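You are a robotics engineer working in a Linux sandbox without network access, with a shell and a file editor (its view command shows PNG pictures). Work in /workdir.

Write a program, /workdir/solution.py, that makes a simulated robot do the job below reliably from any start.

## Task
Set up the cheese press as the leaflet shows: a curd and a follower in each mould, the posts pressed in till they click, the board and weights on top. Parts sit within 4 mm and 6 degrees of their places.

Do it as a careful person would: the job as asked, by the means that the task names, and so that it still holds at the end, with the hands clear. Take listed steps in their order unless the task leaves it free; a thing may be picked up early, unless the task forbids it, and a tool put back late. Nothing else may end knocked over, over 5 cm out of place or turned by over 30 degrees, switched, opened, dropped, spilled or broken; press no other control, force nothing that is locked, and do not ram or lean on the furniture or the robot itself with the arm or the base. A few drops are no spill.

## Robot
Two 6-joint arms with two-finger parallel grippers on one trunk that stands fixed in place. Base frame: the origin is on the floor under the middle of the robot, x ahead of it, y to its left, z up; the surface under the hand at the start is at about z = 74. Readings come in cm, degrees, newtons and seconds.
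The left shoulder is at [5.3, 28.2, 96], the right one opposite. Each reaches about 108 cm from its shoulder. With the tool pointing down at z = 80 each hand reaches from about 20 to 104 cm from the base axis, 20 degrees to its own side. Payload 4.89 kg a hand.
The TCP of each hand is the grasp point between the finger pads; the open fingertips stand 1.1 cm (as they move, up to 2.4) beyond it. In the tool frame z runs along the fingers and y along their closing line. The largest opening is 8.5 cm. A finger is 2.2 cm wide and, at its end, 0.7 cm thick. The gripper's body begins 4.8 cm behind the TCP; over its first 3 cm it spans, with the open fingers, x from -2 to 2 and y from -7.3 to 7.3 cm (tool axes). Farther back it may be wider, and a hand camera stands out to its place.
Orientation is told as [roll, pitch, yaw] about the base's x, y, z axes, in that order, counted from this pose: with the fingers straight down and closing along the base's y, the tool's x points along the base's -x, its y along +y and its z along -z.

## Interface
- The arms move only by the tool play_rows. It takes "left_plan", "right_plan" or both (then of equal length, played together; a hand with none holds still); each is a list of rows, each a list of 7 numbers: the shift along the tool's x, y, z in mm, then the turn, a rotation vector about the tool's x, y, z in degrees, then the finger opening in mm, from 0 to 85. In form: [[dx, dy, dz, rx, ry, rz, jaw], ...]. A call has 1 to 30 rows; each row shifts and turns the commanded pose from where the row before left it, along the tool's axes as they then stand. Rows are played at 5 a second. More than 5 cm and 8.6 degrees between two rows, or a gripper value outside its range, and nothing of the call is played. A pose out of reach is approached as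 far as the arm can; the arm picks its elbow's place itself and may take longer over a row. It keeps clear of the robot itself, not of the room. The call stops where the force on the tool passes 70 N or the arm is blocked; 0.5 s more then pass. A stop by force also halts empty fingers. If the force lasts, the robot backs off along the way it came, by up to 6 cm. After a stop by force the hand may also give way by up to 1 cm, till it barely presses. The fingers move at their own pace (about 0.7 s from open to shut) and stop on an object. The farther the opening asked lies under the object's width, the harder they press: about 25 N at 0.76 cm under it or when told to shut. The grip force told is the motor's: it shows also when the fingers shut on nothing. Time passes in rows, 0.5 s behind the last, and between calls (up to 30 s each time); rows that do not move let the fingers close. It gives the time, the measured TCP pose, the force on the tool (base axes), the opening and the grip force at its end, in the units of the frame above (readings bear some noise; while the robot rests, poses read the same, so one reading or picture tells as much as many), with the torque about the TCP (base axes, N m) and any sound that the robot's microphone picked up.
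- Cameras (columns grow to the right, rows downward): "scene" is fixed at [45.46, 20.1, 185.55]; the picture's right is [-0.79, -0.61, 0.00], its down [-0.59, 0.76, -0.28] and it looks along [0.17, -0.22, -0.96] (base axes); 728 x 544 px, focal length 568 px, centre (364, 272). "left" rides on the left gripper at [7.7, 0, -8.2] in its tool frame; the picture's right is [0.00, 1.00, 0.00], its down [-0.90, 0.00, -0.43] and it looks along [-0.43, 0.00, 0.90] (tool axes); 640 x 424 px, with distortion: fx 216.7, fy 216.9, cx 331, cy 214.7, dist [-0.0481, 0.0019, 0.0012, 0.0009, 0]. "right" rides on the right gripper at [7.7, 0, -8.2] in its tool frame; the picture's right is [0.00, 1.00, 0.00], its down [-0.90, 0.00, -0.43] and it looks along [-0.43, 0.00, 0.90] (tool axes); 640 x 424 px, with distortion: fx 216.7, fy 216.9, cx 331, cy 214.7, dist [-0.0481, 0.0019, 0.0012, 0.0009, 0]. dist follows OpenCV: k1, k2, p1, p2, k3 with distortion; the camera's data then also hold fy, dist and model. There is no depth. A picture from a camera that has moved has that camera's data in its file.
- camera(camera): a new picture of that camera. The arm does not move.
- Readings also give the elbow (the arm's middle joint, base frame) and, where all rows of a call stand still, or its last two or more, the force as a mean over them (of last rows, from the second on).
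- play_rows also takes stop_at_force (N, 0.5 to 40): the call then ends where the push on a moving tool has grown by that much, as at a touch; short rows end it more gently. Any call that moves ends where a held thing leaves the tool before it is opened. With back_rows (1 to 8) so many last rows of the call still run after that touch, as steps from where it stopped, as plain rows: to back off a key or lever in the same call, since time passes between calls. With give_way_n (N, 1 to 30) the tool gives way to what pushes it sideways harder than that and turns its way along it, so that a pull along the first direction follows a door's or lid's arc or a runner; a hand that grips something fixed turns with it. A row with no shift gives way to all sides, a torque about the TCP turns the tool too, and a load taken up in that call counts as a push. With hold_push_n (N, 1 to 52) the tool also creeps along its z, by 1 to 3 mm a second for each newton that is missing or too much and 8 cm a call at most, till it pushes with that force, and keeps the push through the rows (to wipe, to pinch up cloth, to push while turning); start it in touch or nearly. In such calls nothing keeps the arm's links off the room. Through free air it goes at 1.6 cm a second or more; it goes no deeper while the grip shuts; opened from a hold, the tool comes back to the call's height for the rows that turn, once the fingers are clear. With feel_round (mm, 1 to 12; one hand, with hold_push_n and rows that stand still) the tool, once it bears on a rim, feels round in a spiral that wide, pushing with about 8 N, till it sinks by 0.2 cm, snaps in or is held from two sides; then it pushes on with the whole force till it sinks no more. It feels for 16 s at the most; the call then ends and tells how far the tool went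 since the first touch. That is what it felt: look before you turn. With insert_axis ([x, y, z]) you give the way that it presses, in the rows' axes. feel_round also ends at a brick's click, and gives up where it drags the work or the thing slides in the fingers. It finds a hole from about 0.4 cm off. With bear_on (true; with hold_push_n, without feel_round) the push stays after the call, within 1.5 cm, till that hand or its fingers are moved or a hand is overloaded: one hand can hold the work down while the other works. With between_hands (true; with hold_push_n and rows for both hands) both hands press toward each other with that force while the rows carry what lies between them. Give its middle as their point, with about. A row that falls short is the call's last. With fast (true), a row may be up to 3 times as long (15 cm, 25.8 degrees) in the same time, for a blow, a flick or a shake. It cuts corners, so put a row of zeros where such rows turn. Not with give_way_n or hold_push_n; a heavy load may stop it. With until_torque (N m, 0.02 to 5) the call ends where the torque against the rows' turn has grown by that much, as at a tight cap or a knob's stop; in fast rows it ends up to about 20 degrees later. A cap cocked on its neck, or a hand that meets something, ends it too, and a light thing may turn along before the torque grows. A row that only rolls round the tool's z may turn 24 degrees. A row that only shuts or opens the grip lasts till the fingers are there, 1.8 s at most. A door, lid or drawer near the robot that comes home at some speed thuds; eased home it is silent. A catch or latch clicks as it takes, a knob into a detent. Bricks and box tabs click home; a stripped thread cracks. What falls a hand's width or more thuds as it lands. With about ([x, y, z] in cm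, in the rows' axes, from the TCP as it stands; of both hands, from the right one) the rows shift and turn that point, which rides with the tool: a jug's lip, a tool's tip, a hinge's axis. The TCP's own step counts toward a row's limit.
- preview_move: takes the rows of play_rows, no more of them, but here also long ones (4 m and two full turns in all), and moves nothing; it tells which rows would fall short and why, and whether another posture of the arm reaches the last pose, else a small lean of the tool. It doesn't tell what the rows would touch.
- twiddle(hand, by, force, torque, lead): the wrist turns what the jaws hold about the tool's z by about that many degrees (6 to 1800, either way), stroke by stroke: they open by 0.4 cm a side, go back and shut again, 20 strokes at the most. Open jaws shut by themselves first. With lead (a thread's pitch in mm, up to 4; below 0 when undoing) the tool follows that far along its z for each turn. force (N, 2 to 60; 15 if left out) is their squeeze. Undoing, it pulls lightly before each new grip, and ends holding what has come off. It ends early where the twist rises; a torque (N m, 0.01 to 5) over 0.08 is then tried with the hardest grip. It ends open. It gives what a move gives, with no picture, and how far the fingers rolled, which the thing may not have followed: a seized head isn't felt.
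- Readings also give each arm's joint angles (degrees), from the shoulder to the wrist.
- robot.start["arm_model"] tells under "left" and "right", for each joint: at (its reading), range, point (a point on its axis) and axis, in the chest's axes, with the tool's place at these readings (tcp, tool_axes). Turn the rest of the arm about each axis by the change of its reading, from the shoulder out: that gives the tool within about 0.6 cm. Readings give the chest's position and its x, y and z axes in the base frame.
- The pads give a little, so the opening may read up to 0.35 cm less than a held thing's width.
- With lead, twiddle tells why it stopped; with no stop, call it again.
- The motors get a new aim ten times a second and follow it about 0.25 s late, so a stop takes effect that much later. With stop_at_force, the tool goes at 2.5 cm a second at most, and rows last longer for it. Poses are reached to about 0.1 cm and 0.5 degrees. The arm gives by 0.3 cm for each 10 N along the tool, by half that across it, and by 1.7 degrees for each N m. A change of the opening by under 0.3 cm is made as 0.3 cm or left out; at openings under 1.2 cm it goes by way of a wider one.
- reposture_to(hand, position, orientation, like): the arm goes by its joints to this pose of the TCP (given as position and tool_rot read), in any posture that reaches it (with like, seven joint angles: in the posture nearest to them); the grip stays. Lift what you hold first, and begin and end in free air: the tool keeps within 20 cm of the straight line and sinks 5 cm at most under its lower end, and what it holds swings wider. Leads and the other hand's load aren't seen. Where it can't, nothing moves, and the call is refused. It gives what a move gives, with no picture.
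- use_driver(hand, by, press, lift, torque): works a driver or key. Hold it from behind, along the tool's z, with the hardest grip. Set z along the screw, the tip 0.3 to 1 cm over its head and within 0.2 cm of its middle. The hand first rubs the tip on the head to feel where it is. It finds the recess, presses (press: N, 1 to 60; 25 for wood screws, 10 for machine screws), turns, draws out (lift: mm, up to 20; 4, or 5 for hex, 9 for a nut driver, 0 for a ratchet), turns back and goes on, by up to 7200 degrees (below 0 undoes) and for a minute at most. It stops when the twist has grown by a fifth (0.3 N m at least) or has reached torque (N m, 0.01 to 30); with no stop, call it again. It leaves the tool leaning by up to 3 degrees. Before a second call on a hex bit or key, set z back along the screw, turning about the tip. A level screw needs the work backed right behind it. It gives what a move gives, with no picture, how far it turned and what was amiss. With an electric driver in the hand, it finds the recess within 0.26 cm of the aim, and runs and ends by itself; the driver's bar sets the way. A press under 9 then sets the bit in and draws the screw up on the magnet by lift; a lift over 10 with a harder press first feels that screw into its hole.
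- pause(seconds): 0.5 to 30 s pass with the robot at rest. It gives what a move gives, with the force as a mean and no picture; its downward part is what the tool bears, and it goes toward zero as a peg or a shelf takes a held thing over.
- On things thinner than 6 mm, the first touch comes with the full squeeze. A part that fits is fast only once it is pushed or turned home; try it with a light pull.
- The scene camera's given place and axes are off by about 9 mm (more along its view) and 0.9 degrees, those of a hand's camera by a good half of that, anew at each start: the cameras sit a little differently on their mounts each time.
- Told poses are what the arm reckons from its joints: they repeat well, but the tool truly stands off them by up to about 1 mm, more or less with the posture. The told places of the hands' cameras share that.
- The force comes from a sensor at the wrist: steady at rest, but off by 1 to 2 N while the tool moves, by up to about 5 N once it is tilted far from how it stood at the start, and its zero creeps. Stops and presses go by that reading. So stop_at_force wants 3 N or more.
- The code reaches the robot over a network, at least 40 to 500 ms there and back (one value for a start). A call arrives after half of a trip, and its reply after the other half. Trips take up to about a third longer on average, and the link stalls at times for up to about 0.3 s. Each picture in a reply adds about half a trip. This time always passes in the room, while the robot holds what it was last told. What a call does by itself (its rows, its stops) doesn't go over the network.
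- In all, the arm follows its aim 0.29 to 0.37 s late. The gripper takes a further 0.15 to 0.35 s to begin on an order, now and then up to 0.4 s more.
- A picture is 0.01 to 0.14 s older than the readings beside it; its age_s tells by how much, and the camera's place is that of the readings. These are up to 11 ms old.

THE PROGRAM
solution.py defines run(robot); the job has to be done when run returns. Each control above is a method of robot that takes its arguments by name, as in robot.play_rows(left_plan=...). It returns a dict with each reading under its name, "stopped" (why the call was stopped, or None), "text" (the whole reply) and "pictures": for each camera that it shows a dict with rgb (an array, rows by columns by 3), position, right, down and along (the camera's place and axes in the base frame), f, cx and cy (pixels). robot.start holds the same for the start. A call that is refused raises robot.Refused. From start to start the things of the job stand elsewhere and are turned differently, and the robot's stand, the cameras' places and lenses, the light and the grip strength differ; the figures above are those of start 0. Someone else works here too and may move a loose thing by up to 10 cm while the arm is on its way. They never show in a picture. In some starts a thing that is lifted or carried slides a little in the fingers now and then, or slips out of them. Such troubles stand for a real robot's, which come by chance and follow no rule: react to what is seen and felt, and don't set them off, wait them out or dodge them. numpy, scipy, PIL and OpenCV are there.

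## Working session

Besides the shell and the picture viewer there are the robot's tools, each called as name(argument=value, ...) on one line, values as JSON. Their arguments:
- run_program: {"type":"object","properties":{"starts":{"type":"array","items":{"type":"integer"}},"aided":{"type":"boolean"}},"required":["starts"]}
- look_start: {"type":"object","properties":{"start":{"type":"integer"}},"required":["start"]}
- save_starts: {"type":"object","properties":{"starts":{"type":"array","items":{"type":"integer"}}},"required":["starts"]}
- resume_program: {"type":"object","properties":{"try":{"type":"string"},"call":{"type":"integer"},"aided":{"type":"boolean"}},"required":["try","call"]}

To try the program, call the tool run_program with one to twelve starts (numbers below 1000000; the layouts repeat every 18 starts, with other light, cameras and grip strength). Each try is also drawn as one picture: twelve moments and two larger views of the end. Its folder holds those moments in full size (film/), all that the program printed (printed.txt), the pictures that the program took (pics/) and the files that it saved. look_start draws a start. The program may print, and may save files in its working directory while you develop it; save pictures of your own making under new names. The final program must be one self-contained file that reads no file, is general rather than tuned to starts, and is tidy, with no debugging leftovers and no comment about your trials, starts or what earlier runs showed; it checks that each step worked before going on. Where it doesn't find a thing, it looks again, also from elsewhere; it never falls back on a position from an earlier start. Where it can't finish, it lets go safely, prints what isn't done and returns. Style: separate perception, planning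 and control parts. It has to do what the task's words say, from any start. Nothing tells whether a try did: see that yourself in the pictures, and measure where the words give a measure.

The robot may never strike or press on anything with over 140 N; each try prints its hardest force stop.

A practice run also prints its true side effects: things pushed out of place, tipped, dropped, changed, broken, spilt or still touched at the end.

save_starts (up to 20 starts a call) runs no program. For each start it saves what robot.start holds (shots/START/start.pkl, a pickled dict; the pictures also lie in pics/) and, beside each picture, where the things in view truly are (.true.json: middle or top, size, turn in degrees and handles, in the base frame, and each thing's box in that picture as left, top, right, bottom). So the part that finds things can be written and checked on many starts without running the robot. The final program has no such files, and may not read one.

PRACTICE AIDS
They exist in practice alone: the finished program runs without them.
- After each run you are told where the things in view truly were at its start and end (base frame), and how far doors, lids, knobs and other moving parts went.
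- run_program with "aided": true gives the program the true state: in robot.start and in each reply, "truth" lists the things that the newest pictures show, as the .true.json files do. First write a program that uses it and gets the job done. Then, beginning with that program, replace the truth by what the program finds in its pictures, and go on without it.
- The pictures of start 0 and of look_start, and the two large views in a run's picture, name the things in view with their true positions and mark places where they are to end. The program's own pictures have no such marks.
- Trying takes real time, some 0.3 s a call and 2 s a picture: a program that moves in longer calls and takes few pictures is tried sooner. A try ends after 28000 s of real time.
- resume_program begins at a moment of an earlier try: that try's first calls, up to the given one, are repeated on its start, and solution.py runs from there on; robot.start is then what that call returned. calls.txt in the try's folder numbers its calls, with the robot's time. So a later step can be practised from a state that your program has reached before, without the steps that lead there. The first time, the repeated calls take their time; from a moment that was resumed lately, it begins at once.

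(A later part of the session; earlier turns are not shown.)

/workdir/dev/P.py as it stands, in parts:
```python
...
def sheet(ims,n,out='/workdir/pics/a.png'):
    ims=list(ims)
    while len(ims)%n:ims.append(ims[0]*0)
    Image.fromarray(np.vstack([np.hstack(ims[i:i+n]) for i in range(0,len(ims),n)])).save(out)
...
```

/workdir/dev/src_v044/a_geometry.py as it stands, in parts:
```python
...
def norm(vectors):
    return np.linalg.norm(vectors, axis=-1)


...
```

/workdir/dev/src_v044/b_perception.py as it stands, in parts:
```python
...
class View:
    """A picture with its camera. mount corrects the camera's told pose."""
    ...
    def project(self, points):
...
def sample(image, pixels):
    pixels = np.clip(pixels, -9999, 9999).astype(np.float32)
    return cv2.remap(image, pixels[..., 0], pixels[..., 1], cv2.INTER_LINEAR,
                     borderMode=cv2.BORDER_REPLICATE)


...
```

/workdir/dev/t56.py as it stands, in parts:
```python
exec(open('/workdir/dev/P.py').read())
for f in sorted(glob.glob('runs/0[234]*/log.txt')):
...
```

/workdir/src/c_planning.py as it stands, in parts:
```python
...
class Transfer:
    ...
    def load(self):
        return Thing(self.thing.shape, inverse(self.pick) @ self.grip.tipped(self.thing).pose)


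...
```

run_program(starts=[3000,3001,3002,3003,3004,3005,3006,3007,3008,3009,3010,3011], aided=false)

```text
start 3000: the program ran to its end; ended at 1097 s after 482 calls; force stops 0; side effects: none; picture: runs/044_start3000/film.png
truly, at the start (base frame, cm): cheese press base middle [75.2, 5.1, 75.8], turned -11.0 degrees; drip pan middle [84.4, -33.3, 75.0], turned 111.0 degrees; cheese mould middle [54.2, 7.0, 77.3], turned 140.0 degrees; curd round middle [75.6, -12.3, 76.0], turned 138.0 degrees; follower middle [65.7, -30.4, 76.9], turned 132.0 degrees; cheese mould middle [67.0, -47.0, 77.3], turned -150.0 degrees; curd round middle [54.2, -30.9, 76.0], turned 177.0 degrees; follower middle [56.4, -44.6, 76.9], turned 80.0 degrees; pressing board middle [68.0, 31.0, 76.4], turned -90.0 degrees; iron weight middle [54.6, 33.9, 75.3], turned 158.0 degrees; iron weight middle [57.2, 25.0, 75.3], turned 0.0 degrees; iron weight middle [77.3, 49.4, 75.3], turned 166.0 degrees; press post middle [86.3, 36.4, 83.1], turned -99.0 degrees; press post middle [85.6, 31.4, 83.1], turned -99.0 degrees; press post middle [84.8, 26.5, 83.1], turned -99.0 degrees; press post middle [84.1, 21.5, 83.1], turned -99.0 degrees
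truly, at the end (base frame, cm): cheese press base middle [75.2, 5.1, 75.8], turned -11.0 degrees; drip pan middle [74.8, 2.9, 78.0], turned -10.0 degrees; cheese mould middle [79.0, 4.4, 80.7], turned 131.0 degrees; follower middle [79.0, 4.3, 84.7], turned 138.0 degrees; cheese mould middle [71.5, 5.7, 80.7], turned -143.0 degrees; follower middle [71.6, 5.8, 84.7], turned 78.0 degrees; pressing board middle [75.2, 5.1, 90.0], turned -11.0 degrees; iron weight middle [69.2, 6.2, 90.3], turned 150.0 degrees; iron weight middle [75.2, 5.1, 90.3], turned -10.0 degrees; iron weight middle [81.1, 4.0, 90.3], turned 155.0 degrees; press post middle [84.0, -1.1, 83.6], turned -84.0 degrees; press post middle [64.7, 2.5, 83.6], turned -101.0 degrees; press post middle [66.4, 11.4, 83.6], turned -57.0 degrees; press post middle [85.7, 7.7, 83.6], turned -56.0 degrees
Trouble: a move was stopped in row 7 (right hand): the held thing left the tool; the commanded pose is now the measured one.
Trouble: a move was stopped in row 12 (right hand): the held thing left the tool; the commanded pose is now the measured one.
Trouble: the mould is not where it was seen.
The cheese press is set up.

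start 3001: the program ran to its end; ended at 1004 s after 516 calls; force stops 0; side effects: none; picture: runs/044_start3001/film.png
truly, at the start (base frame, cm): cheese press base middle [73.9, -5.1, 75.8], turned -93.0 degrees; drip pan middle [83.2, -41.3, 75.0], turned 29.0 degrees; cheese mould middle [57.0, 5.7, 77.3], turned -174.0 degrees; curd round middle [51.3, -17.7, 76.6], turned -51.0 degrees; follower middle [58.0, -42.3, 76.9], turned 113.0 degrees; cheese mould middle [78.0, -24.7, 77.3], turned 123.0 degrees; curd round middle [66.6, -37.0, 76.0], turned -161.0 degrees; follower middle [64.5, -57.0, 76.9], turned 143.0 degrees; pressing board middle [68.5, 22.0, 76.4], turned -90.0 degrees; iron weight middle [91.5, 33.3, 75.3], turned -113.0 degrees; iron weight middle [61.6, -8.3, 75.3], turned 178.0 degrees; iron weight middle [55.5, 31.3, 75.3], turned 146.0 degrees; press post middle [82.9, 27.2, 83.1], turned -102.0 degrees; press post middle [81.9, 22.3, 83.1], turned -102.0 degrees; press post middle [80.9, 17.4, 83.1], turned -102.0 degrees; press post middle [79.9, 12.5, 83.1], turned -102.0 degrees
truly, at the end (base frame, cm): cheese press base middle [73.9, -5.1, 75.8], turned -93.0 degrees; drip pan middle [71.6, -5.0, 78.0], turned -93.0 degrees; cheese mould middle [73.7, -9.0, 80.7], turned -176.0 degrees; follower middle [73.6, -9.0, 84.7], turned 123.0 degrees; cheese mould middle [74.0, -1.4, 80.7], turned 179.0 degrees; follower middle [74.0, -1.3, 84.7], turned 43.0 degrees; pressing board middle [73.8, -5.2, 90.0], turned -93.0 degrees; iron weight middle [74.2, 0.8, 90.3], turned 150.0 degrees; iron weight middle [73.5, -11.3, 90.3], turned -111.0 degrees; iron weight middle [73.8, -5.3, 90.3], turned 145.0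 degrees; press post middle [69.9, 4.9, 83.6], turned -107.0 degrees; press post middle [78.9, 4.4, 83.6], turned -172.0 degrees; press post middle [68.8, -14.7, 83.6], turned -123.0 degrees; press post middle [77.8, -15.2, 83.6], turned -117.0 degrees
Trouble: the curd has shifted in the fingers.
Trouble: a move was stopped in row 4 (right hand): the held thing left the tool; the commanded pose is now the measured one.
Trouble: a move was stopped in row 12 (right hand): the held thing left the tool; the commanded pose is now the measured one.
The cheese press is set up.

start 3002: the program ran to its end; ended at 767 s after 406 calls; force stops 0; side effects: none; picture: runs/044_start3002/film.png
truly, at the start (base frame, cm): cheese press base middle [90.9, -11.4, 75.8], turned -83.0 degrees; drip pan middle [103.2, -49.1, 75.0], turned 80.0 degrees; cheese mould middle [76.7, -8.0, 77.3], turned 107.0 degrees; curd round middle [79.4, -44.0, 76.0], turned -103.0 degrees; follower middle [91.5, -31.1, 76.9], turned 56.0 degrees; cheese mould middle [67.2, -50.2, 77.3], turned -103.0 degrees; curd round middle [68.6, -30.1, 76.8], turned 96.0 degrees; follower middle [89.8, -56.2, 76.9], turned 86.0 degrees; pressing board middle [78.2, 17.2, 76.4], turned -95.0 degrees; iron weight middle [65.4, 6.9, 75.3], turned 71.0 degrees; iron weight middle [64.0, -2.0, 75.3], turned -23.0 degrees; iron weight middle [66.6, -13.7, 75.3], turned -35.0 degrees; press post middle [90.5, 26.1, 83.1], turned -86.0 degrees; press post middle [90.9, 21.1, 83.1], turned -86.0 degrees; press post middle [91.2, 16.1, 83.1], turned -86.0 degrees; press post middle [91.6, 11.1, 83.1], turned -86.0 degrees
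truly, at the end (base frame, cm): cheese press base middle [90.9, -11.5, 75.8], turned -83.0 degrees; drip pan middle [88.7, -11.9, 78.0], turned -83.0 degrees; cheese mould middle [91.5, -15.4, 80.7], turned 99.0 degrees; follower middle [91.5, -15.5, 84.7], turned 62.0 degrees; cheese mould middle [90.5, -7.9, 80.7], turned -34.0 degrees; follower middle [90.4, -7.9, 84.7], turned 93.0 degrees; pressing board middle [90.9, -11.5, 90.0], turned -83.0 degrees; iron weight middle [90.9, -11.5, 90.3], turned 94.0 degrees; iron weight middle [90.1, -5.5, 90.3], turned 0.0 degrees; iron weight middle [91.7, -17.5, 90.3], turned -160.0 degrees; press post middle [94.2, -1.2, 83.6], turned -53.0 degrees; press post middle [87.6, -21.8, 83.6], turned -82.0 degrees; press post middle [85.2, -2.3, 83.6], turned -97.0 degrees; press post middle [96.6, -20.7, 83.6], turned -99.0 degrees
The cheese press is set up.

start 3003: the program ran to its end; ended at 692 s after 384 calls; force stops 0; side effects: none; picture: runs/044_start3003/film.png
truly, at the start (base frame, cm): cheese press base middle [83.6, 4.1, 75.8], turned 3.0 degrees; drip pan middle [84.8, -26.6, 75.0], turned 177.0 degrees; cheese mould middle [67.5, -42.2, 77.3], turned 10.0 degrees; curd round middle [67.1, -9.9, 76.8], turned -140.0 degrees; follower middle [83.5, -39.2, 76.9], turned -120.0 degrees; cheese mould middle [98.7, -11.1, 77.3], turned -35.0 degrees; curd round middle [67.1, -33.6, 76.0], turned -67.0 degrees; follower middle [83.0, -8.9, 76.9], turned -143.0 degrees; pressing board middle [78.2, 27.7, 76.4], turned -94.0 degrees; iron weight middle [63.7, -0.5, 75.3], turned -134.0 degrees; iron weight middle [95.8, 46.5, 75.3], turned 8.0 degrees; iron weight middle [59.4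, 9.0, 75.3], turned 142.0 degrees; press post middle [93.3, 31.3, 83.1], turned -95.0 degrees; press post middle [92.8, 26.4, 83.1], turned -95.0 degrees; press post middle [92.4, 21.4, 83.1], turned -95.0 degrees; press post middle [91.9, 16.4, 83.1], turned -95.0 degrees
truly, at the end (base frame, cm): cheese press base middle [83.5, 4.1, 75.8], turned 3.0 degrees; drip pan middle [83.6, 1.9, 78.0], turned 3.0 degrees; cheese mould middle [87.2, 4.3, 80.7], turned 11.0 degrees; follower middle [87.1, 4.4, 84.7], turned -118.0 degrees; cheese mould middle [79.6, 4.0, 80.7], turned -30.0 degrees; follower middle [79.7, 4.0, 84.7], turned -155.0 degrees; pressing board middle [83.6, 4.2, 90.0], turned -177.0 degrees; iron weight middle [83.6, 4.2, 90.3], turned -132.0 degrees; iron weight middle [89.7, 4.5, 90.3], turned 10.0 degrees; iron weight middle [77.5, 3.8, 90.3], turned 162.0 degrees; press post middle [93.6, 0.1, 83.6], turned -71.0 degrees; press post middle [93.1, 9.1, 83.6], turned -42.0 degrees; press post middle [74.0, -0.9, 83.6], turned -73.0 degrees; press post middle [73.5, 8.1, 83.6], turned -102.0 degrees
The cheese press is set up.

start 3004: the program ran to its end; ended at 697 s after 406 calls; force stops 0; side effects: none; picture: runs/044_start3004/film.png
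truly, at the start (base frame, cm): cheese press base middle [75.0, 4.4, 75.8], turned -92.0 degrees; drip pan middle [86.0, -19.7, 75.0], turned 0.0 degrees; cheese mould middle [63.6, -39.8, 77.3], turned 13.0 degrees; curd round middle [60.2, 7.3, 76.0], turned -169.0 degrees; follower middle [75.6, -46.3, 76.9], turned 83.0 degrees; cheese mould middle [62.2, -30.6, 77.3], turned -79.0 degrees; curd round middle [81.3, -32.1, 76.0], turned 69.0 degrees; follower middle [72.4, -14.2, 76.9], turned -30.0 degrees; pressing board middle [74.0, 31.9, 76.4], turned -92.0 degrees; iron weight middle [63.9, 50.8, 75.3], turned -83.0 degrees; iron weight middle [60.6, 39.2, 75.3], turned -27.0 degrees; iron weight middle [60.2, 18.4, 75.3], turned 58.0 degrees; press post middle [87.4, 35.8, 83.1], turned -91.0 degrees; press post middle [87.3, 30.8, 83.1], turned -91.0 degrees; press post middle [87.2, 25.8, 83.1], turned -91.0 degrees; press post middle [87.1, 20.8, 83.1], turned -91.0 degrees
truly, at the end (base frame, cm): cheese press base middle [74.9, 4.4, 75.8], turned -92.0 degrees; drip pan middle [72.6, 4.5, 78.0], turned -91.0 degrees; cheese mould middle [74.9, 8.2, 80.7], turned 75.0 degrees; follower middle [74.7, 0.7, 84.7], turned 94.0 degrees; cheese mould middle [74.7, 0.7, 80.7], turned -54.0 degrees; follower middle [74.9, 8.2, 84.7], turned -18.0 degrees; pressing board middle [75.0, 4.4, 90.0], turned -91.0 degrees; iron weight middle [74.8, -1.6, 90.3], turned -83.0 degrees; iron weight middle [75.1, 10.5, 90.3], turned -118.0 degrees; iron weight middle [75.0, 4.4, 90.3], turned 57.0 degrees; press post middle [79.7, 14.1, 83.6], turned -170.0 degrees; press post middle [79.2, -5.5, 83.6], turned -75.0 degrees; press post middle [70.7, 14.3, 83.6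], turned -166.0 degrees; press post middle [70.2, -5.3, 83.6], turned -91.0 degrees
The cheese press is set up.

start 3005: the program ran to its end; ended at 754 s after 377 calls; force stops 0; side effects: none; picture: runs/044_start3005/film.png
truly, at the start (base frame, cm): cheese press base middle [71.2, -10.2, 75.8], turned -85.0 degrees; drip pan middle [77.6, -49.0, 75.0], turned 128.0 degrees; cheese mould middle [63.1, -30.1, 77.3], turned -102.0 degrees; curd round middle [51.2, -4.8, 76.0], turned -81.0 degrees; follower middle [51.4, -46.5, 76.9], turned -42.0 degrees; cheese mould middle [60.5, -44.6, 77.3], turned -85.0 degrees; curd round middle [48.3, -36.2, 76.8], turned 5.0 degrees; follower middle [57.2, -57.4, 76.9], turned 103.0 degrees; pressing board middle [63.5, 17.0, 76.4], turned -90.0 degrees; iron weight middle [70.8, 35.2, 75.3], turned 119.0 degrees; iron weight middle [51.0, 20.7, 75.3], turned 99.0 degrees; iron weight middle [54.0, -15.7, 75.3], turned 139.0 degrees; press post middle [75.8, 26.3, 83.1], turned -89.0 degrees; press post middle [75.9, 21.3, 83.1], turned -89.0 degrees; press post middle [76.0, 16.3, 83.1], turned -89.0 degrees; press post middle [76.1, 11.3, 83.1], turned -89.0 degrees
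truly, at the end (base frame, cm): cheese press base middle [71.3, -10.2, 75.8], turned -85.0 degrees; drip pan middle [69.0, -10.4, 78.0], turned -85.0 degrees; cheese mould middle [71.6, -14.0, 80.7], turned -99.0 degrees; follower middle [71.6, -14.0, 84.7], turned -39.0 degrees; cheese mould middle [70.9, -6.3, 80.7], turned -113.0 degrees; follower middle [70.9, -6.2, 84.7], turned 124.0 degrees; pressing board middle [71.2, -10.2, 90.0], turned -85.0 degrees; iron weight middle [71.7, -16.1, 90.3], turned 109.0 degrees; iron weight middle [70.6, -4.2, 90.3], turned 46.0 degrees; iron weight middle [71.2, -10.2, 90.3], turned 128.0 degrees; press post middle [67.6, -20.4, 83.6], turned -86.0 degrees; press post middle [65.9, -0.8, 83.6], turned -99.0 degrees; press post middle [74.9, -0.1, 83.6], turned -55.0 degrees; press post middle [76.6, -19.6, 83.6], turned -114.0 degrees
The cheese press is set up.

start 3006: the program ran to its end; ended at 701 s after 382 calls; force stops 0; side effects: none; picture: runs/044_start3006/film.png
truly, at the start (base frame, cm): cheese press base middle [76.8, -8.4, 75.8], turned -90.0 degrees; drip pan middle [83.3, -34.2, 75.0], turned -90.0 degrees; cheese mould middle [70.2, -31.7, 77.3], turned -96.0 degrees; curd round middle [51.5, -20.4, 76.5], turned 83.0 degrees; follower middle [69.6, -49.2, 76.9], turned 67.0 degrees; cheese mould middle [61.0, -10.1, 77.3], turned 119.0 degrees; curd round middle [55.9, -30.5, 76.8], turned 94.0 degrees; follower middle [58.1, -48.7, 76.9], turned -172.0 degrees; pressing board middle [67.8, 20.9, 76.4], turned -92.0 degrees; iron weight middle [56.4, 19.5, 75.3], turned 91.0 degrees; iron weight middle [93.4, 31.3, 75.3], turned -106.0 degrees; iron weight middle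 [59.3, 0.8, 75.3], turned -82.0 degrees; press post middle [84.5, 26.0, 83.1], turned -105.0 degrees; press post middle [83.2, 21.1, 83.1], turned -105.0 degrees; press post middle [82.0, 16.3, 83.1], turned -105.0 degrees; press post middle [80.7, 11.5, 83.1], turned -105.0 degrees
truly, at the end (base frame, cm): cheese press base middle [76.8, -8.4, 75.8], turned -90.0 degrees; drip pan middle [74.5, -8.3, 78.0], turned -90.0 degrees; cheese mould middle [76.8, -4.6, 80.7], turned -68.0 degrees; cheese mould middle [76.9, -12.1, 80.7], turned 119.0 degrees; follower middle [76.8, -4.6, 84.7], turned -174.0 degrees; pressing board middle [76.7, -8.4, 90.0], turned -90.0 degrees; iron weight middle [76.8, -2.4, 90.3], turned 135.0 degrees; iron weight middle [76.7, -14.4, 90.3], turned 162.0 degrees; iron weight middle [76.7, -8.4, 90.3], turned -82.0 degrees; press post middle [81.3, 1.5, 83.6], turned -180.0 degrees; press post middle [72.3, -18.2, 83.6], turned -91.0 degrees; press post middle [72.3, 1.4, 83.6], turned -105.0 degrees; press post middle [81.3, -18.1, 83.6], turned -119.0 degrees
The cheese press is set up.

start 3007: the program ran to its end; ended at 821 s after 432 calls; force stops 0; side effects: none; picture: runs/044_start3007/film.png
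truly, at the start (base frame, cm): cheese press base middle [73.4, -2.4, 75.8], turned 84.0 degrees; drip pan middle [93.8, -23.3, 75.0], turned -174.0 degrees; cheese mould middle [53.8, -3.0, 77.3], turned -128.0 degrees; curd round middle [53.3, -11.8, 76.8], turned 84.0 degrees; follower middle [56.1, -33.6, 76.9], turned -43.0 degrees; cheese mould middle [70.1, -25.7, 77.3], turned -69.0 degrees; curd round middle [59.1, -46.3, 76.0], turned 154.0 degrees; follower middle [77.4, -37.0, 76.9], turned -143.0 degrees; pressing board middle [71.2, 34.1, 76.4], turned -94.0 degrees; iron weight middle [55.8, 47.5, 75.3], turned 37.0 degrees; iron weight middle [53.1, 30.2, 75.3], turned 40.0 degrees; iron weight middle [58.1, 11.4, 75.3], turned -79.0 degrees; press post middle [83.6, 44.0, 83.1], turned -88.0 degrees; press post middle [83.8, 39.0, 83.1], turned -88.0 degrees; press post middle [83.9, 34.0, 83.1], turned -88.0 degrees; press post middle [84.1, 29.0, 83.1], turned -88.0 degrees
truly, at the end (base frame, cm): cheese press base middle [73.4, -2.4, 75.8], turned 84.0 degrees; drip pan middle [75.7, -2.6, 78.0], turned 84.0 degrees; cheese mould middle [73.8, 1.5, 80.7], turned -117.0 degrees; cheese mould middle [73.1, -6.2, 80.7], turned -14.0 degrees; follower middle [73.1, -6.3, 84.7], turned -125.0 degrees; pressing board middle [73.3, -2.5, 90.0], turned -96.0 degrees; iron weight middle [73.9, 3.5, 90.3], turned -62.0 degrees; iron weight middle [72.8, -8.6, 90.3], turned 79.0 degrees; iron weight middle [73.3, -2.5, 90.3], turned -70.0 degrees; press post middle [78.9, 6.9, 83.6], turned -156.0 degrees; press post middle [76.9, -12.6, 83.6], turned -95.0 degrees; press post middle [68.0, -11.7, 83.6], turned -95.0 degrees; press post middle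 [69.9, 7.8, 83.6], turned -170.0 degrees
The cheese press is set up.

start 3008: the program ran to its end; ended at 787 s after 437 calls; force stops 0; side effects: none; picture: runs/044_start3008/film.png
truly, at the start (base frame, cm): cheese press base middle [66.5, -10.0, 75.8], turned -87.0 degrees; drip pan middle [70.5, -35.7, 75.0], turned 112.0 degrees; cheese mould middle [56.7, -33.0, 77.3], turned -84.0 degrees; curd round middle [46.4, -9.3, 76.0], turned -121.0 degrees; follower middle [52.2, -43.2, 76.9], turned 178.0 degrees; cheese mould middle [57.5, -53.0, 77.3], turned -123.0 degrees; curd round middle [49.3, -17.5, 76.0], turned 125.0 degrees; follower middle [75.1, -54.6, 76.9], turned 37.0 degrees; pressing board middle [56.5, 20.3, 76.4], turned -93.0 degrees; iron weight middle [43.7, 25.6, 75.3], turned 152.0 degrees; iron weight middle [39.3, 4.2, 75.3], turned -93.0 degrees; iron weight middle [44.0, 16.5, 75.3], turned -73.0 degrees; press post middle [72.7, 23.1, 83.1], turned -101.0 degrees; press post middle [71.8, 18.1, 83.1], turned -101.0 degrees; press post middle [70.8, 13.2, 83.1], turned -101.0 degrees; press post middle [69.9, 8.3, 83.1], turned -101.0 degrees
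truly, at the end (base frame, cm): cheese press base middle [66.5, -10.0, 75.8], turned -87.0 degrees; drip pan middle [64.3, -10.2, 78.0], turned -87.0 degrees; cheese mould middle [66.8, -13.9, 80.7], turned -80.0 degrees; follower middle [66.9, -13.9, 84.7], turned 177.0 degrees; cheese mould middle [66.4, -6.4, 80.7], turned -91.0 degrees; follower middle [66.4, -6.4, 84.7], turned 52.0 degrees; pressing board middle [66.5, -10.0, 90.0], turned -87.0 degrees; iron weight middle [66.5, -10.0, 90.3], turned 124.0 degrees; iron weight middle [66.8, -16.1, 90.3], turned -109.0 degrees; iron weight middle [66.2, -4.0, 90.3], turned -132.0 degrees; press post middle [61.5, -0.5, 83.6], turned -102.0 degrees; press post middle [62.5, -20.1, 83.6], turned -72.0 degrees; press post middle [71.5, -19.6, 83.6], turned -148.0 degrees; press post middle [70.5, 0.0, 83.6], turned -102.0 degrees
Trouble: a move was stopped in row 12 (left hand): the held thing left the tool; the commanded pose is now the measured one.
The cheese press is set up.

start 3009: the program ran to its end; ended at 785 s after 406 calls; force stops 0; side effects: none; picture: runs/044_start3009/film.png
truly, at the start (base frame, cm): cheese press base middle [69.1, -4.5, 75.8], turned -90.0 degrees; drip pan middle [81.7, -42.0, 75.0], turned 85.0 degrees; cheese mould middle [78.2, -25.1, 77.3], turned -92.0 degrees; curd round middle [67.9, -52.8, 76.0], turned 148.0 degrees; follower middle [55.1, -52.1, 76.9], turned -111.0 degrees; cheese mould middle [67.5, -23.9, 77.3], turned -51.0 degrees; curd round middle [48.7, -33.7, 76.4], turned -41.0 degrees; follower middle [49.6, -41.8, 76.9], turned 105.0 degrees; pressing board middle [63.5, 22.0, 76.4], turned -90.0 degrees; iron weight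 middle [52.1, 4.7, 75.3], turned 120.0 degrees; iron weight middle [54.8, 39.0, 75.3], turned 78.0 degrees; iron weight middle [49.4, -7.8, 75.3], turned 59.0 degrees; press post middle [75.2, 28.8, 83.1], turned -75.0 degrees; press post middle [76.4, 24.0, 83.1], turned -75.0 degrees; press post middle [77.7, 19.2, 83.1], turned -75.0 degrees; press post middle [79.0, 14.3, 83.1], turned -75.0 degrees
truly, at the end (base frame, cm): cheese press base middle [76.6, -4.4, 75.8], turned -92.0 degrees; drip pan middle [74.3, -4.4, 78.0], turned -92.0 degrees; cheese mould middle [76.8, -0.7, 80.7], turned -47.0 degrees; follower middle [76.8, -0.8, 84.7], turned -97.0 degrees; cheese mould middle [76.5, -8.2, 80.7], turned -51.0 degrees; follower middle [76.5, -8.2, 84.7], turned 103.0 degrees; pressing board middle [76.5, -4.5, 90.0], turned -92.0 degrees; iron weight middle [76.5, -4.4, 90.3], turned 115.0 degrees; iron weight middle [76.3, -10.5, 90.3], turned -14.0 degrees; iron weight middle [76.8, 1.6, 90.3], turned 118.0 degrees; press post middle [80.8, -14.3, 83.6], turned -78.0 degrees; press post middle [72.5, 5.6, 83.6], turned -92.0 degrees; press post middle [71.8, -14.0, 83.6], turned -46.0 degrees; press post middle [81.5, 5.2, 83.6], turned -33.0 degrees
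Trouble: the views of the base do not agree.
The cheese press is set up.

start 3010: the program ran to its end; ended at 795 s after 376 calls; force stops 0; side effects: none; picture: runs/044_start3010/film.png
truly, at the start (base frame, cm): cheese press base middle [65.3, 2.2, 75.8], turned -176.0 degrees; drip pan middle [89.1, -36.4, 75.0], turned 4.0 degrees; cheese mould middle [87.9, -1.4, 77.3], turned 97.0 degrees; curd round middle [76.8, -13.8, 76.0], turned 25.0 degrees; follower middle [67.9, -35.8, 76.9], turned -172.0 degrees; cheese mould middle [77.0, -50.1, 77.3], turned -169.0 degrees; curd round middle [70.1, -24.4, 76.0], turned 178.0 degrees; follower middle [57.7, -37.0, 76.9], turned -27.0 degrees; pressing board middle [68.5, 27.0, 76.4], turned -90.0 degrees; iron weight middle [56.3, 38.6, 75.3], turned -109.0 degrees; iron weight middle [53.7, 20.7, 75.3], turned -136.0 degrees; iron weight middle [83.3, 8.4, 75.3], turned 85.0 degrees; press post middle [80.7, 32.6, 83.1], turned -75.0 degrees; press post middle [82.0, 27.8, 83.1], turned -75.0 degrees; press post middle [83.3, 22.9, 83.1], turned -75.0 degrees; press post middle [84.6, 18.1, 83.1], turned -75.0 degrees
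truly, at the end (base frame, cm): cheese press base middle [65.3, 2.3, 75.8], turned -176.0 degrees; drip pan middle [65.1, 4.5, 78.0], turned -176.0 degrees; cheese mould middle [61.6, 2.0, 80.7], turned 102.0 degrees; follower middle [69.2, 2.4, 84.7], turned -171.0 degrees; cheese mould middle [69.2, 2.4, 80.7], turned -165.0 degrees; follower middle [61.6, 2.0, 84.7], turned -21.0 degrees; pressing board middle [65.4, 2.2, 90.0], turned -176.0 degrees; iron weight middle [71.4, 2.6, 90.3], turned -108.0 degrees; iron weight middle [65.3, 2.2, 90.3], turned -133.0 degrees; iron weight middle [59.3, 1.8, 90.3], turned -122.0 degrees; press post middle [55.2, 6.1, 83.6], turned -86.0 degrees; press post middle [55.8, -2.9, 83.6], turned -56.0 degrees; press post middle [74.8, 7.4, 83.6], turned -41.0 degrees; press post middle [75.4, -1.6, 83.6], turned -57.0 degrees
The cheese press is set up.

start 3011: the program ran to its end; ended at 740 s after 379 calls; force stops 0; side effects: none; picture: runs/044_start3011/film.png
truly, at the start (base frame, cm): cheese press base middle [73.3, 7.5, 75.8], turned 171.0 degrees; drip pan middle [94.4, -28.6, 75.0], turned 38.0 degrees; cheese mould middle [54.4, 3.9, 77.3], turned -56.0 degrees; curd round middle [51.1, -12.1, 76.5], turned -10.0 degrees; follower middle [81.6, -11.6, 76.9], turned 55.0 degrees; cheese mould middle [67.4, -26.7, 77.3], turned 66.0 degrees; curd round middle [67.9, -9.6, 76.0], turned -39.0 degrees; follower middle [68.1, -50.0, 76.9], turned 65.0 degrees; pressing board middle [68.9, 34.7, 76.4], turned -93.0 degrees; iron weight middle [93.5, 40.1, 75.3], turned -163.0 degrees; iron weight middle [52.7, 14.2, 75.3], turned -26.0 degrees; iron weight middle [57.0, 25.4, 75.3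], turned 92.0 degrees; press post middle [81.4, 43.8, 83.1], turned -92.0 degrees; press post middle [81.2, 38.8, 83.1], turned -92.0 degrees; press post middle [81.1, 33.8, 83.1], turned -92.0 degrees; press post middle [80.9, 28.9, 83.1], turned -92.0 degrees
truly, at the end (base frame, cm): cheese press base middle [73.4, 7.5, 75.8], turned 171.0 degrees; drip pan middle [73.8, 9.7, 78.0], turned 171.0 degrees; cheese mould middle [77.2, 6.8, 80.7], turned -51.0 degrees; follower middle [77.2, 6.8, 84.7], turned 52.0 degrees; cheese mould middle [69.6, 8.0, 80.7], turned 90.0 degrees; follower middle [69.6, 8.0, 84.7], turned 69.0 degrees; pressing board middle [73.3, 7.5, 90.0], turned -10.0 degrees; iron weight middle [67.3, 8.5, 90.3], turned -174.0 degrees; iron weight middle [73.2, 7.5, 90.3], turned -22.0 degrees; iron weight middle [79.3, 6.5, 90.3], turned 84.0 degrees; press post middle [83.8, 10.3, 83.6], turned -175.0 degrees; press post middle [63.0, 4.6, 83.6], turned -101.0 degrees; press post middle [64.4, 13.5, 83.6], turned -175.0 degrees; press post middle [82.3, 1.4, 83.6], turned -40.0 degrees
The cheese press is set up.
```

View /workdir/runs/044_start3006/film.png

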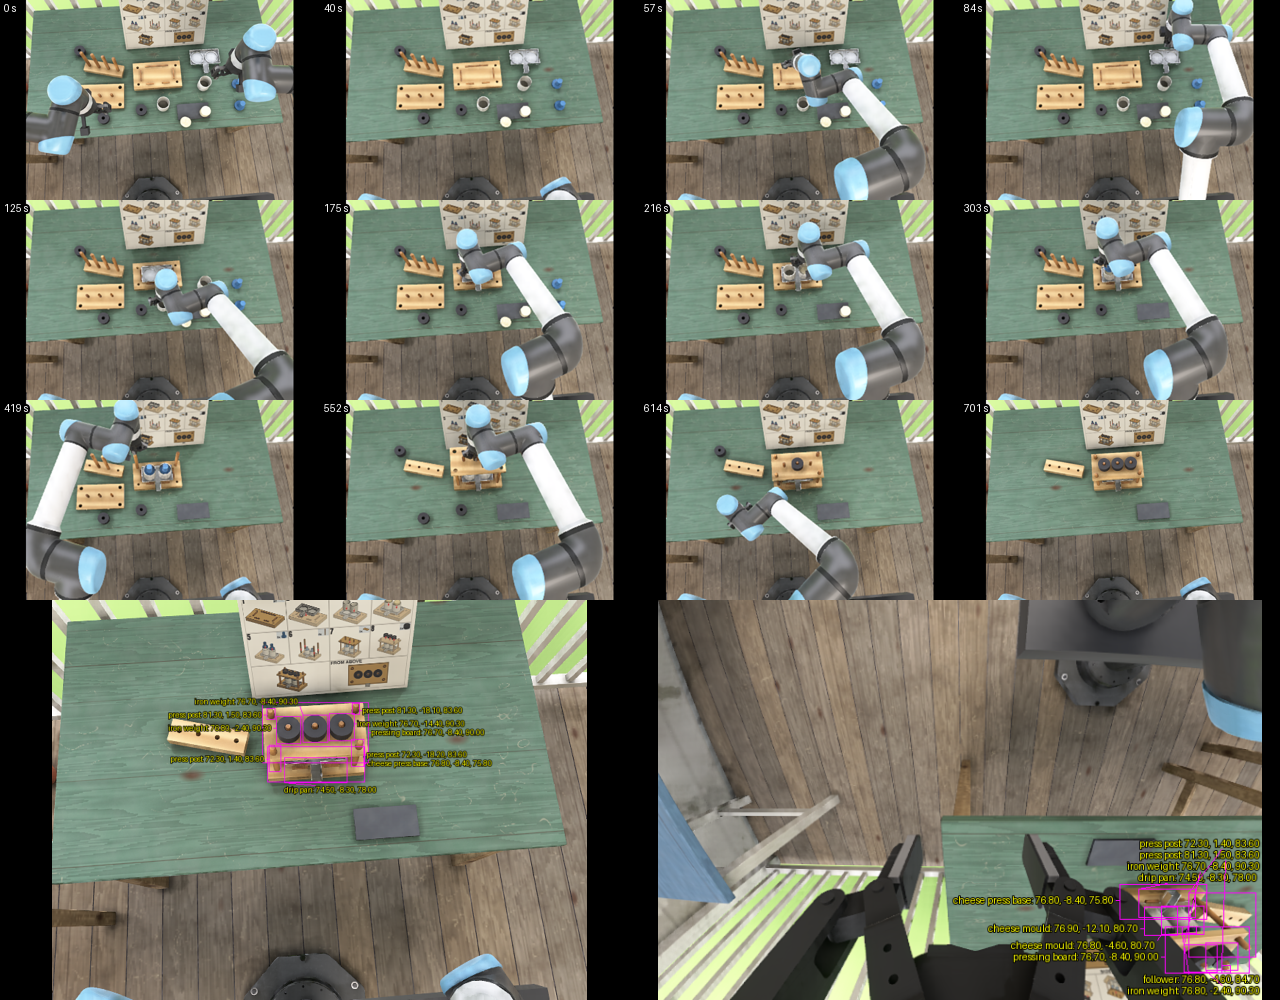

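```bash
cd /workdir && ls runs/044_start3007/film; cat runs/044_start3007/pics/000_right.json | head -30; ls runs/044_start3007/pics/*.png | wc -l
```

```text
00_0s.png
01_28s.png
02_72s.png
03_101s.png
04_132s.png
05_201s.png
06_256s.png
07_359s.png
08_448s.png
09_554s.png
10_757s.png
11_821s.png
{"position": [45.9, -16.54, 117.8], "right": [0.0004, 1.0, 0.0], "down": [0.9028, -0.0004, 0.43], "along": [0.43, -0.0001, -0.9028], "f": 216.7, "cx": 331.0, "cy": 214.7, "fy": 216.9, "dist": [-0.0481, 0.0019, 0.0012, 0.0009, 0], "model": "radial", "age_s": 0.077}117
```

```bash
cd /workdir && cat > dev/t64.py <<'E'
"""montage: both curds in the moulds / both followers on them. usage: t64.py RUN start:x,y ..."""
exec(open('/workdir/dev/P.py').read())
def sview(f):
    j=json.load(open(f[:-3]+'json'));j['rgb']=np.array(Image.open(f).convert('RGB'));return View(j,np.eye(4)),j['rgb']
ims=[]
for a in sys.argv[2:]:
    s,xy=a.split(':');xy=np.array([*map(float,xy.split(','))])
    F=sorted(glob.glob(f'runs/{sys.argv[1]}_start{s}/pics/*t.png'),key=lambda f:int(f.split('/')[-1].split('_')[0]));C=[]
    for f in F:
        j=json.load(open(f[:-3]+'json'));p=np.array(j['position'])
        if norm(p[:2]-xy)>20 or p[2]>118:continue
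        v,rgb=sview(f);g=np.arange(10,-10,-.1)
        im=sample(rgb.astype('f4'),v.project(np.stack(np.meshgrid(xy[0]+g,xy[1]+g,[84.],indexing='ij'),-1)[:,:,0])).astype('u1')
        c=im[30:170,30:170].astype(int);C.append((im,((c[...,2]>c[...,0]+45)&(c[...,2]>c[...,1]+15)).mean(),p[2]))
    k=next(i for i,c in enumerate(C) if c[1]>.03 and c[2]<106 and i>14)
    m=next((i for i in range(k+4,len(C)) if C[i][2]>106),k+5)
    for i in (k-1,m):
        im=np.ascontiguousarray(C[i][0]);cv2.putText(im,s,(2,14),0,.5,(255,255,0),1);ims.append(im)
sheet(ims,6)
E
python3 dev/t64.py 044 3000:75.2,5.1 3001:73.9,-5.1 3002:90.9,-11.5 3003:83.5,4.1 3004:74.9,4.4 3005:71.3,-10.2 3006:76.8,-8.4 3007:73.4,-2.4 3008:66.5,-10 3009:76.6,-4.4 3010:65.3,2.3 3011:73.4,7.5
```

```text
(no output)
```

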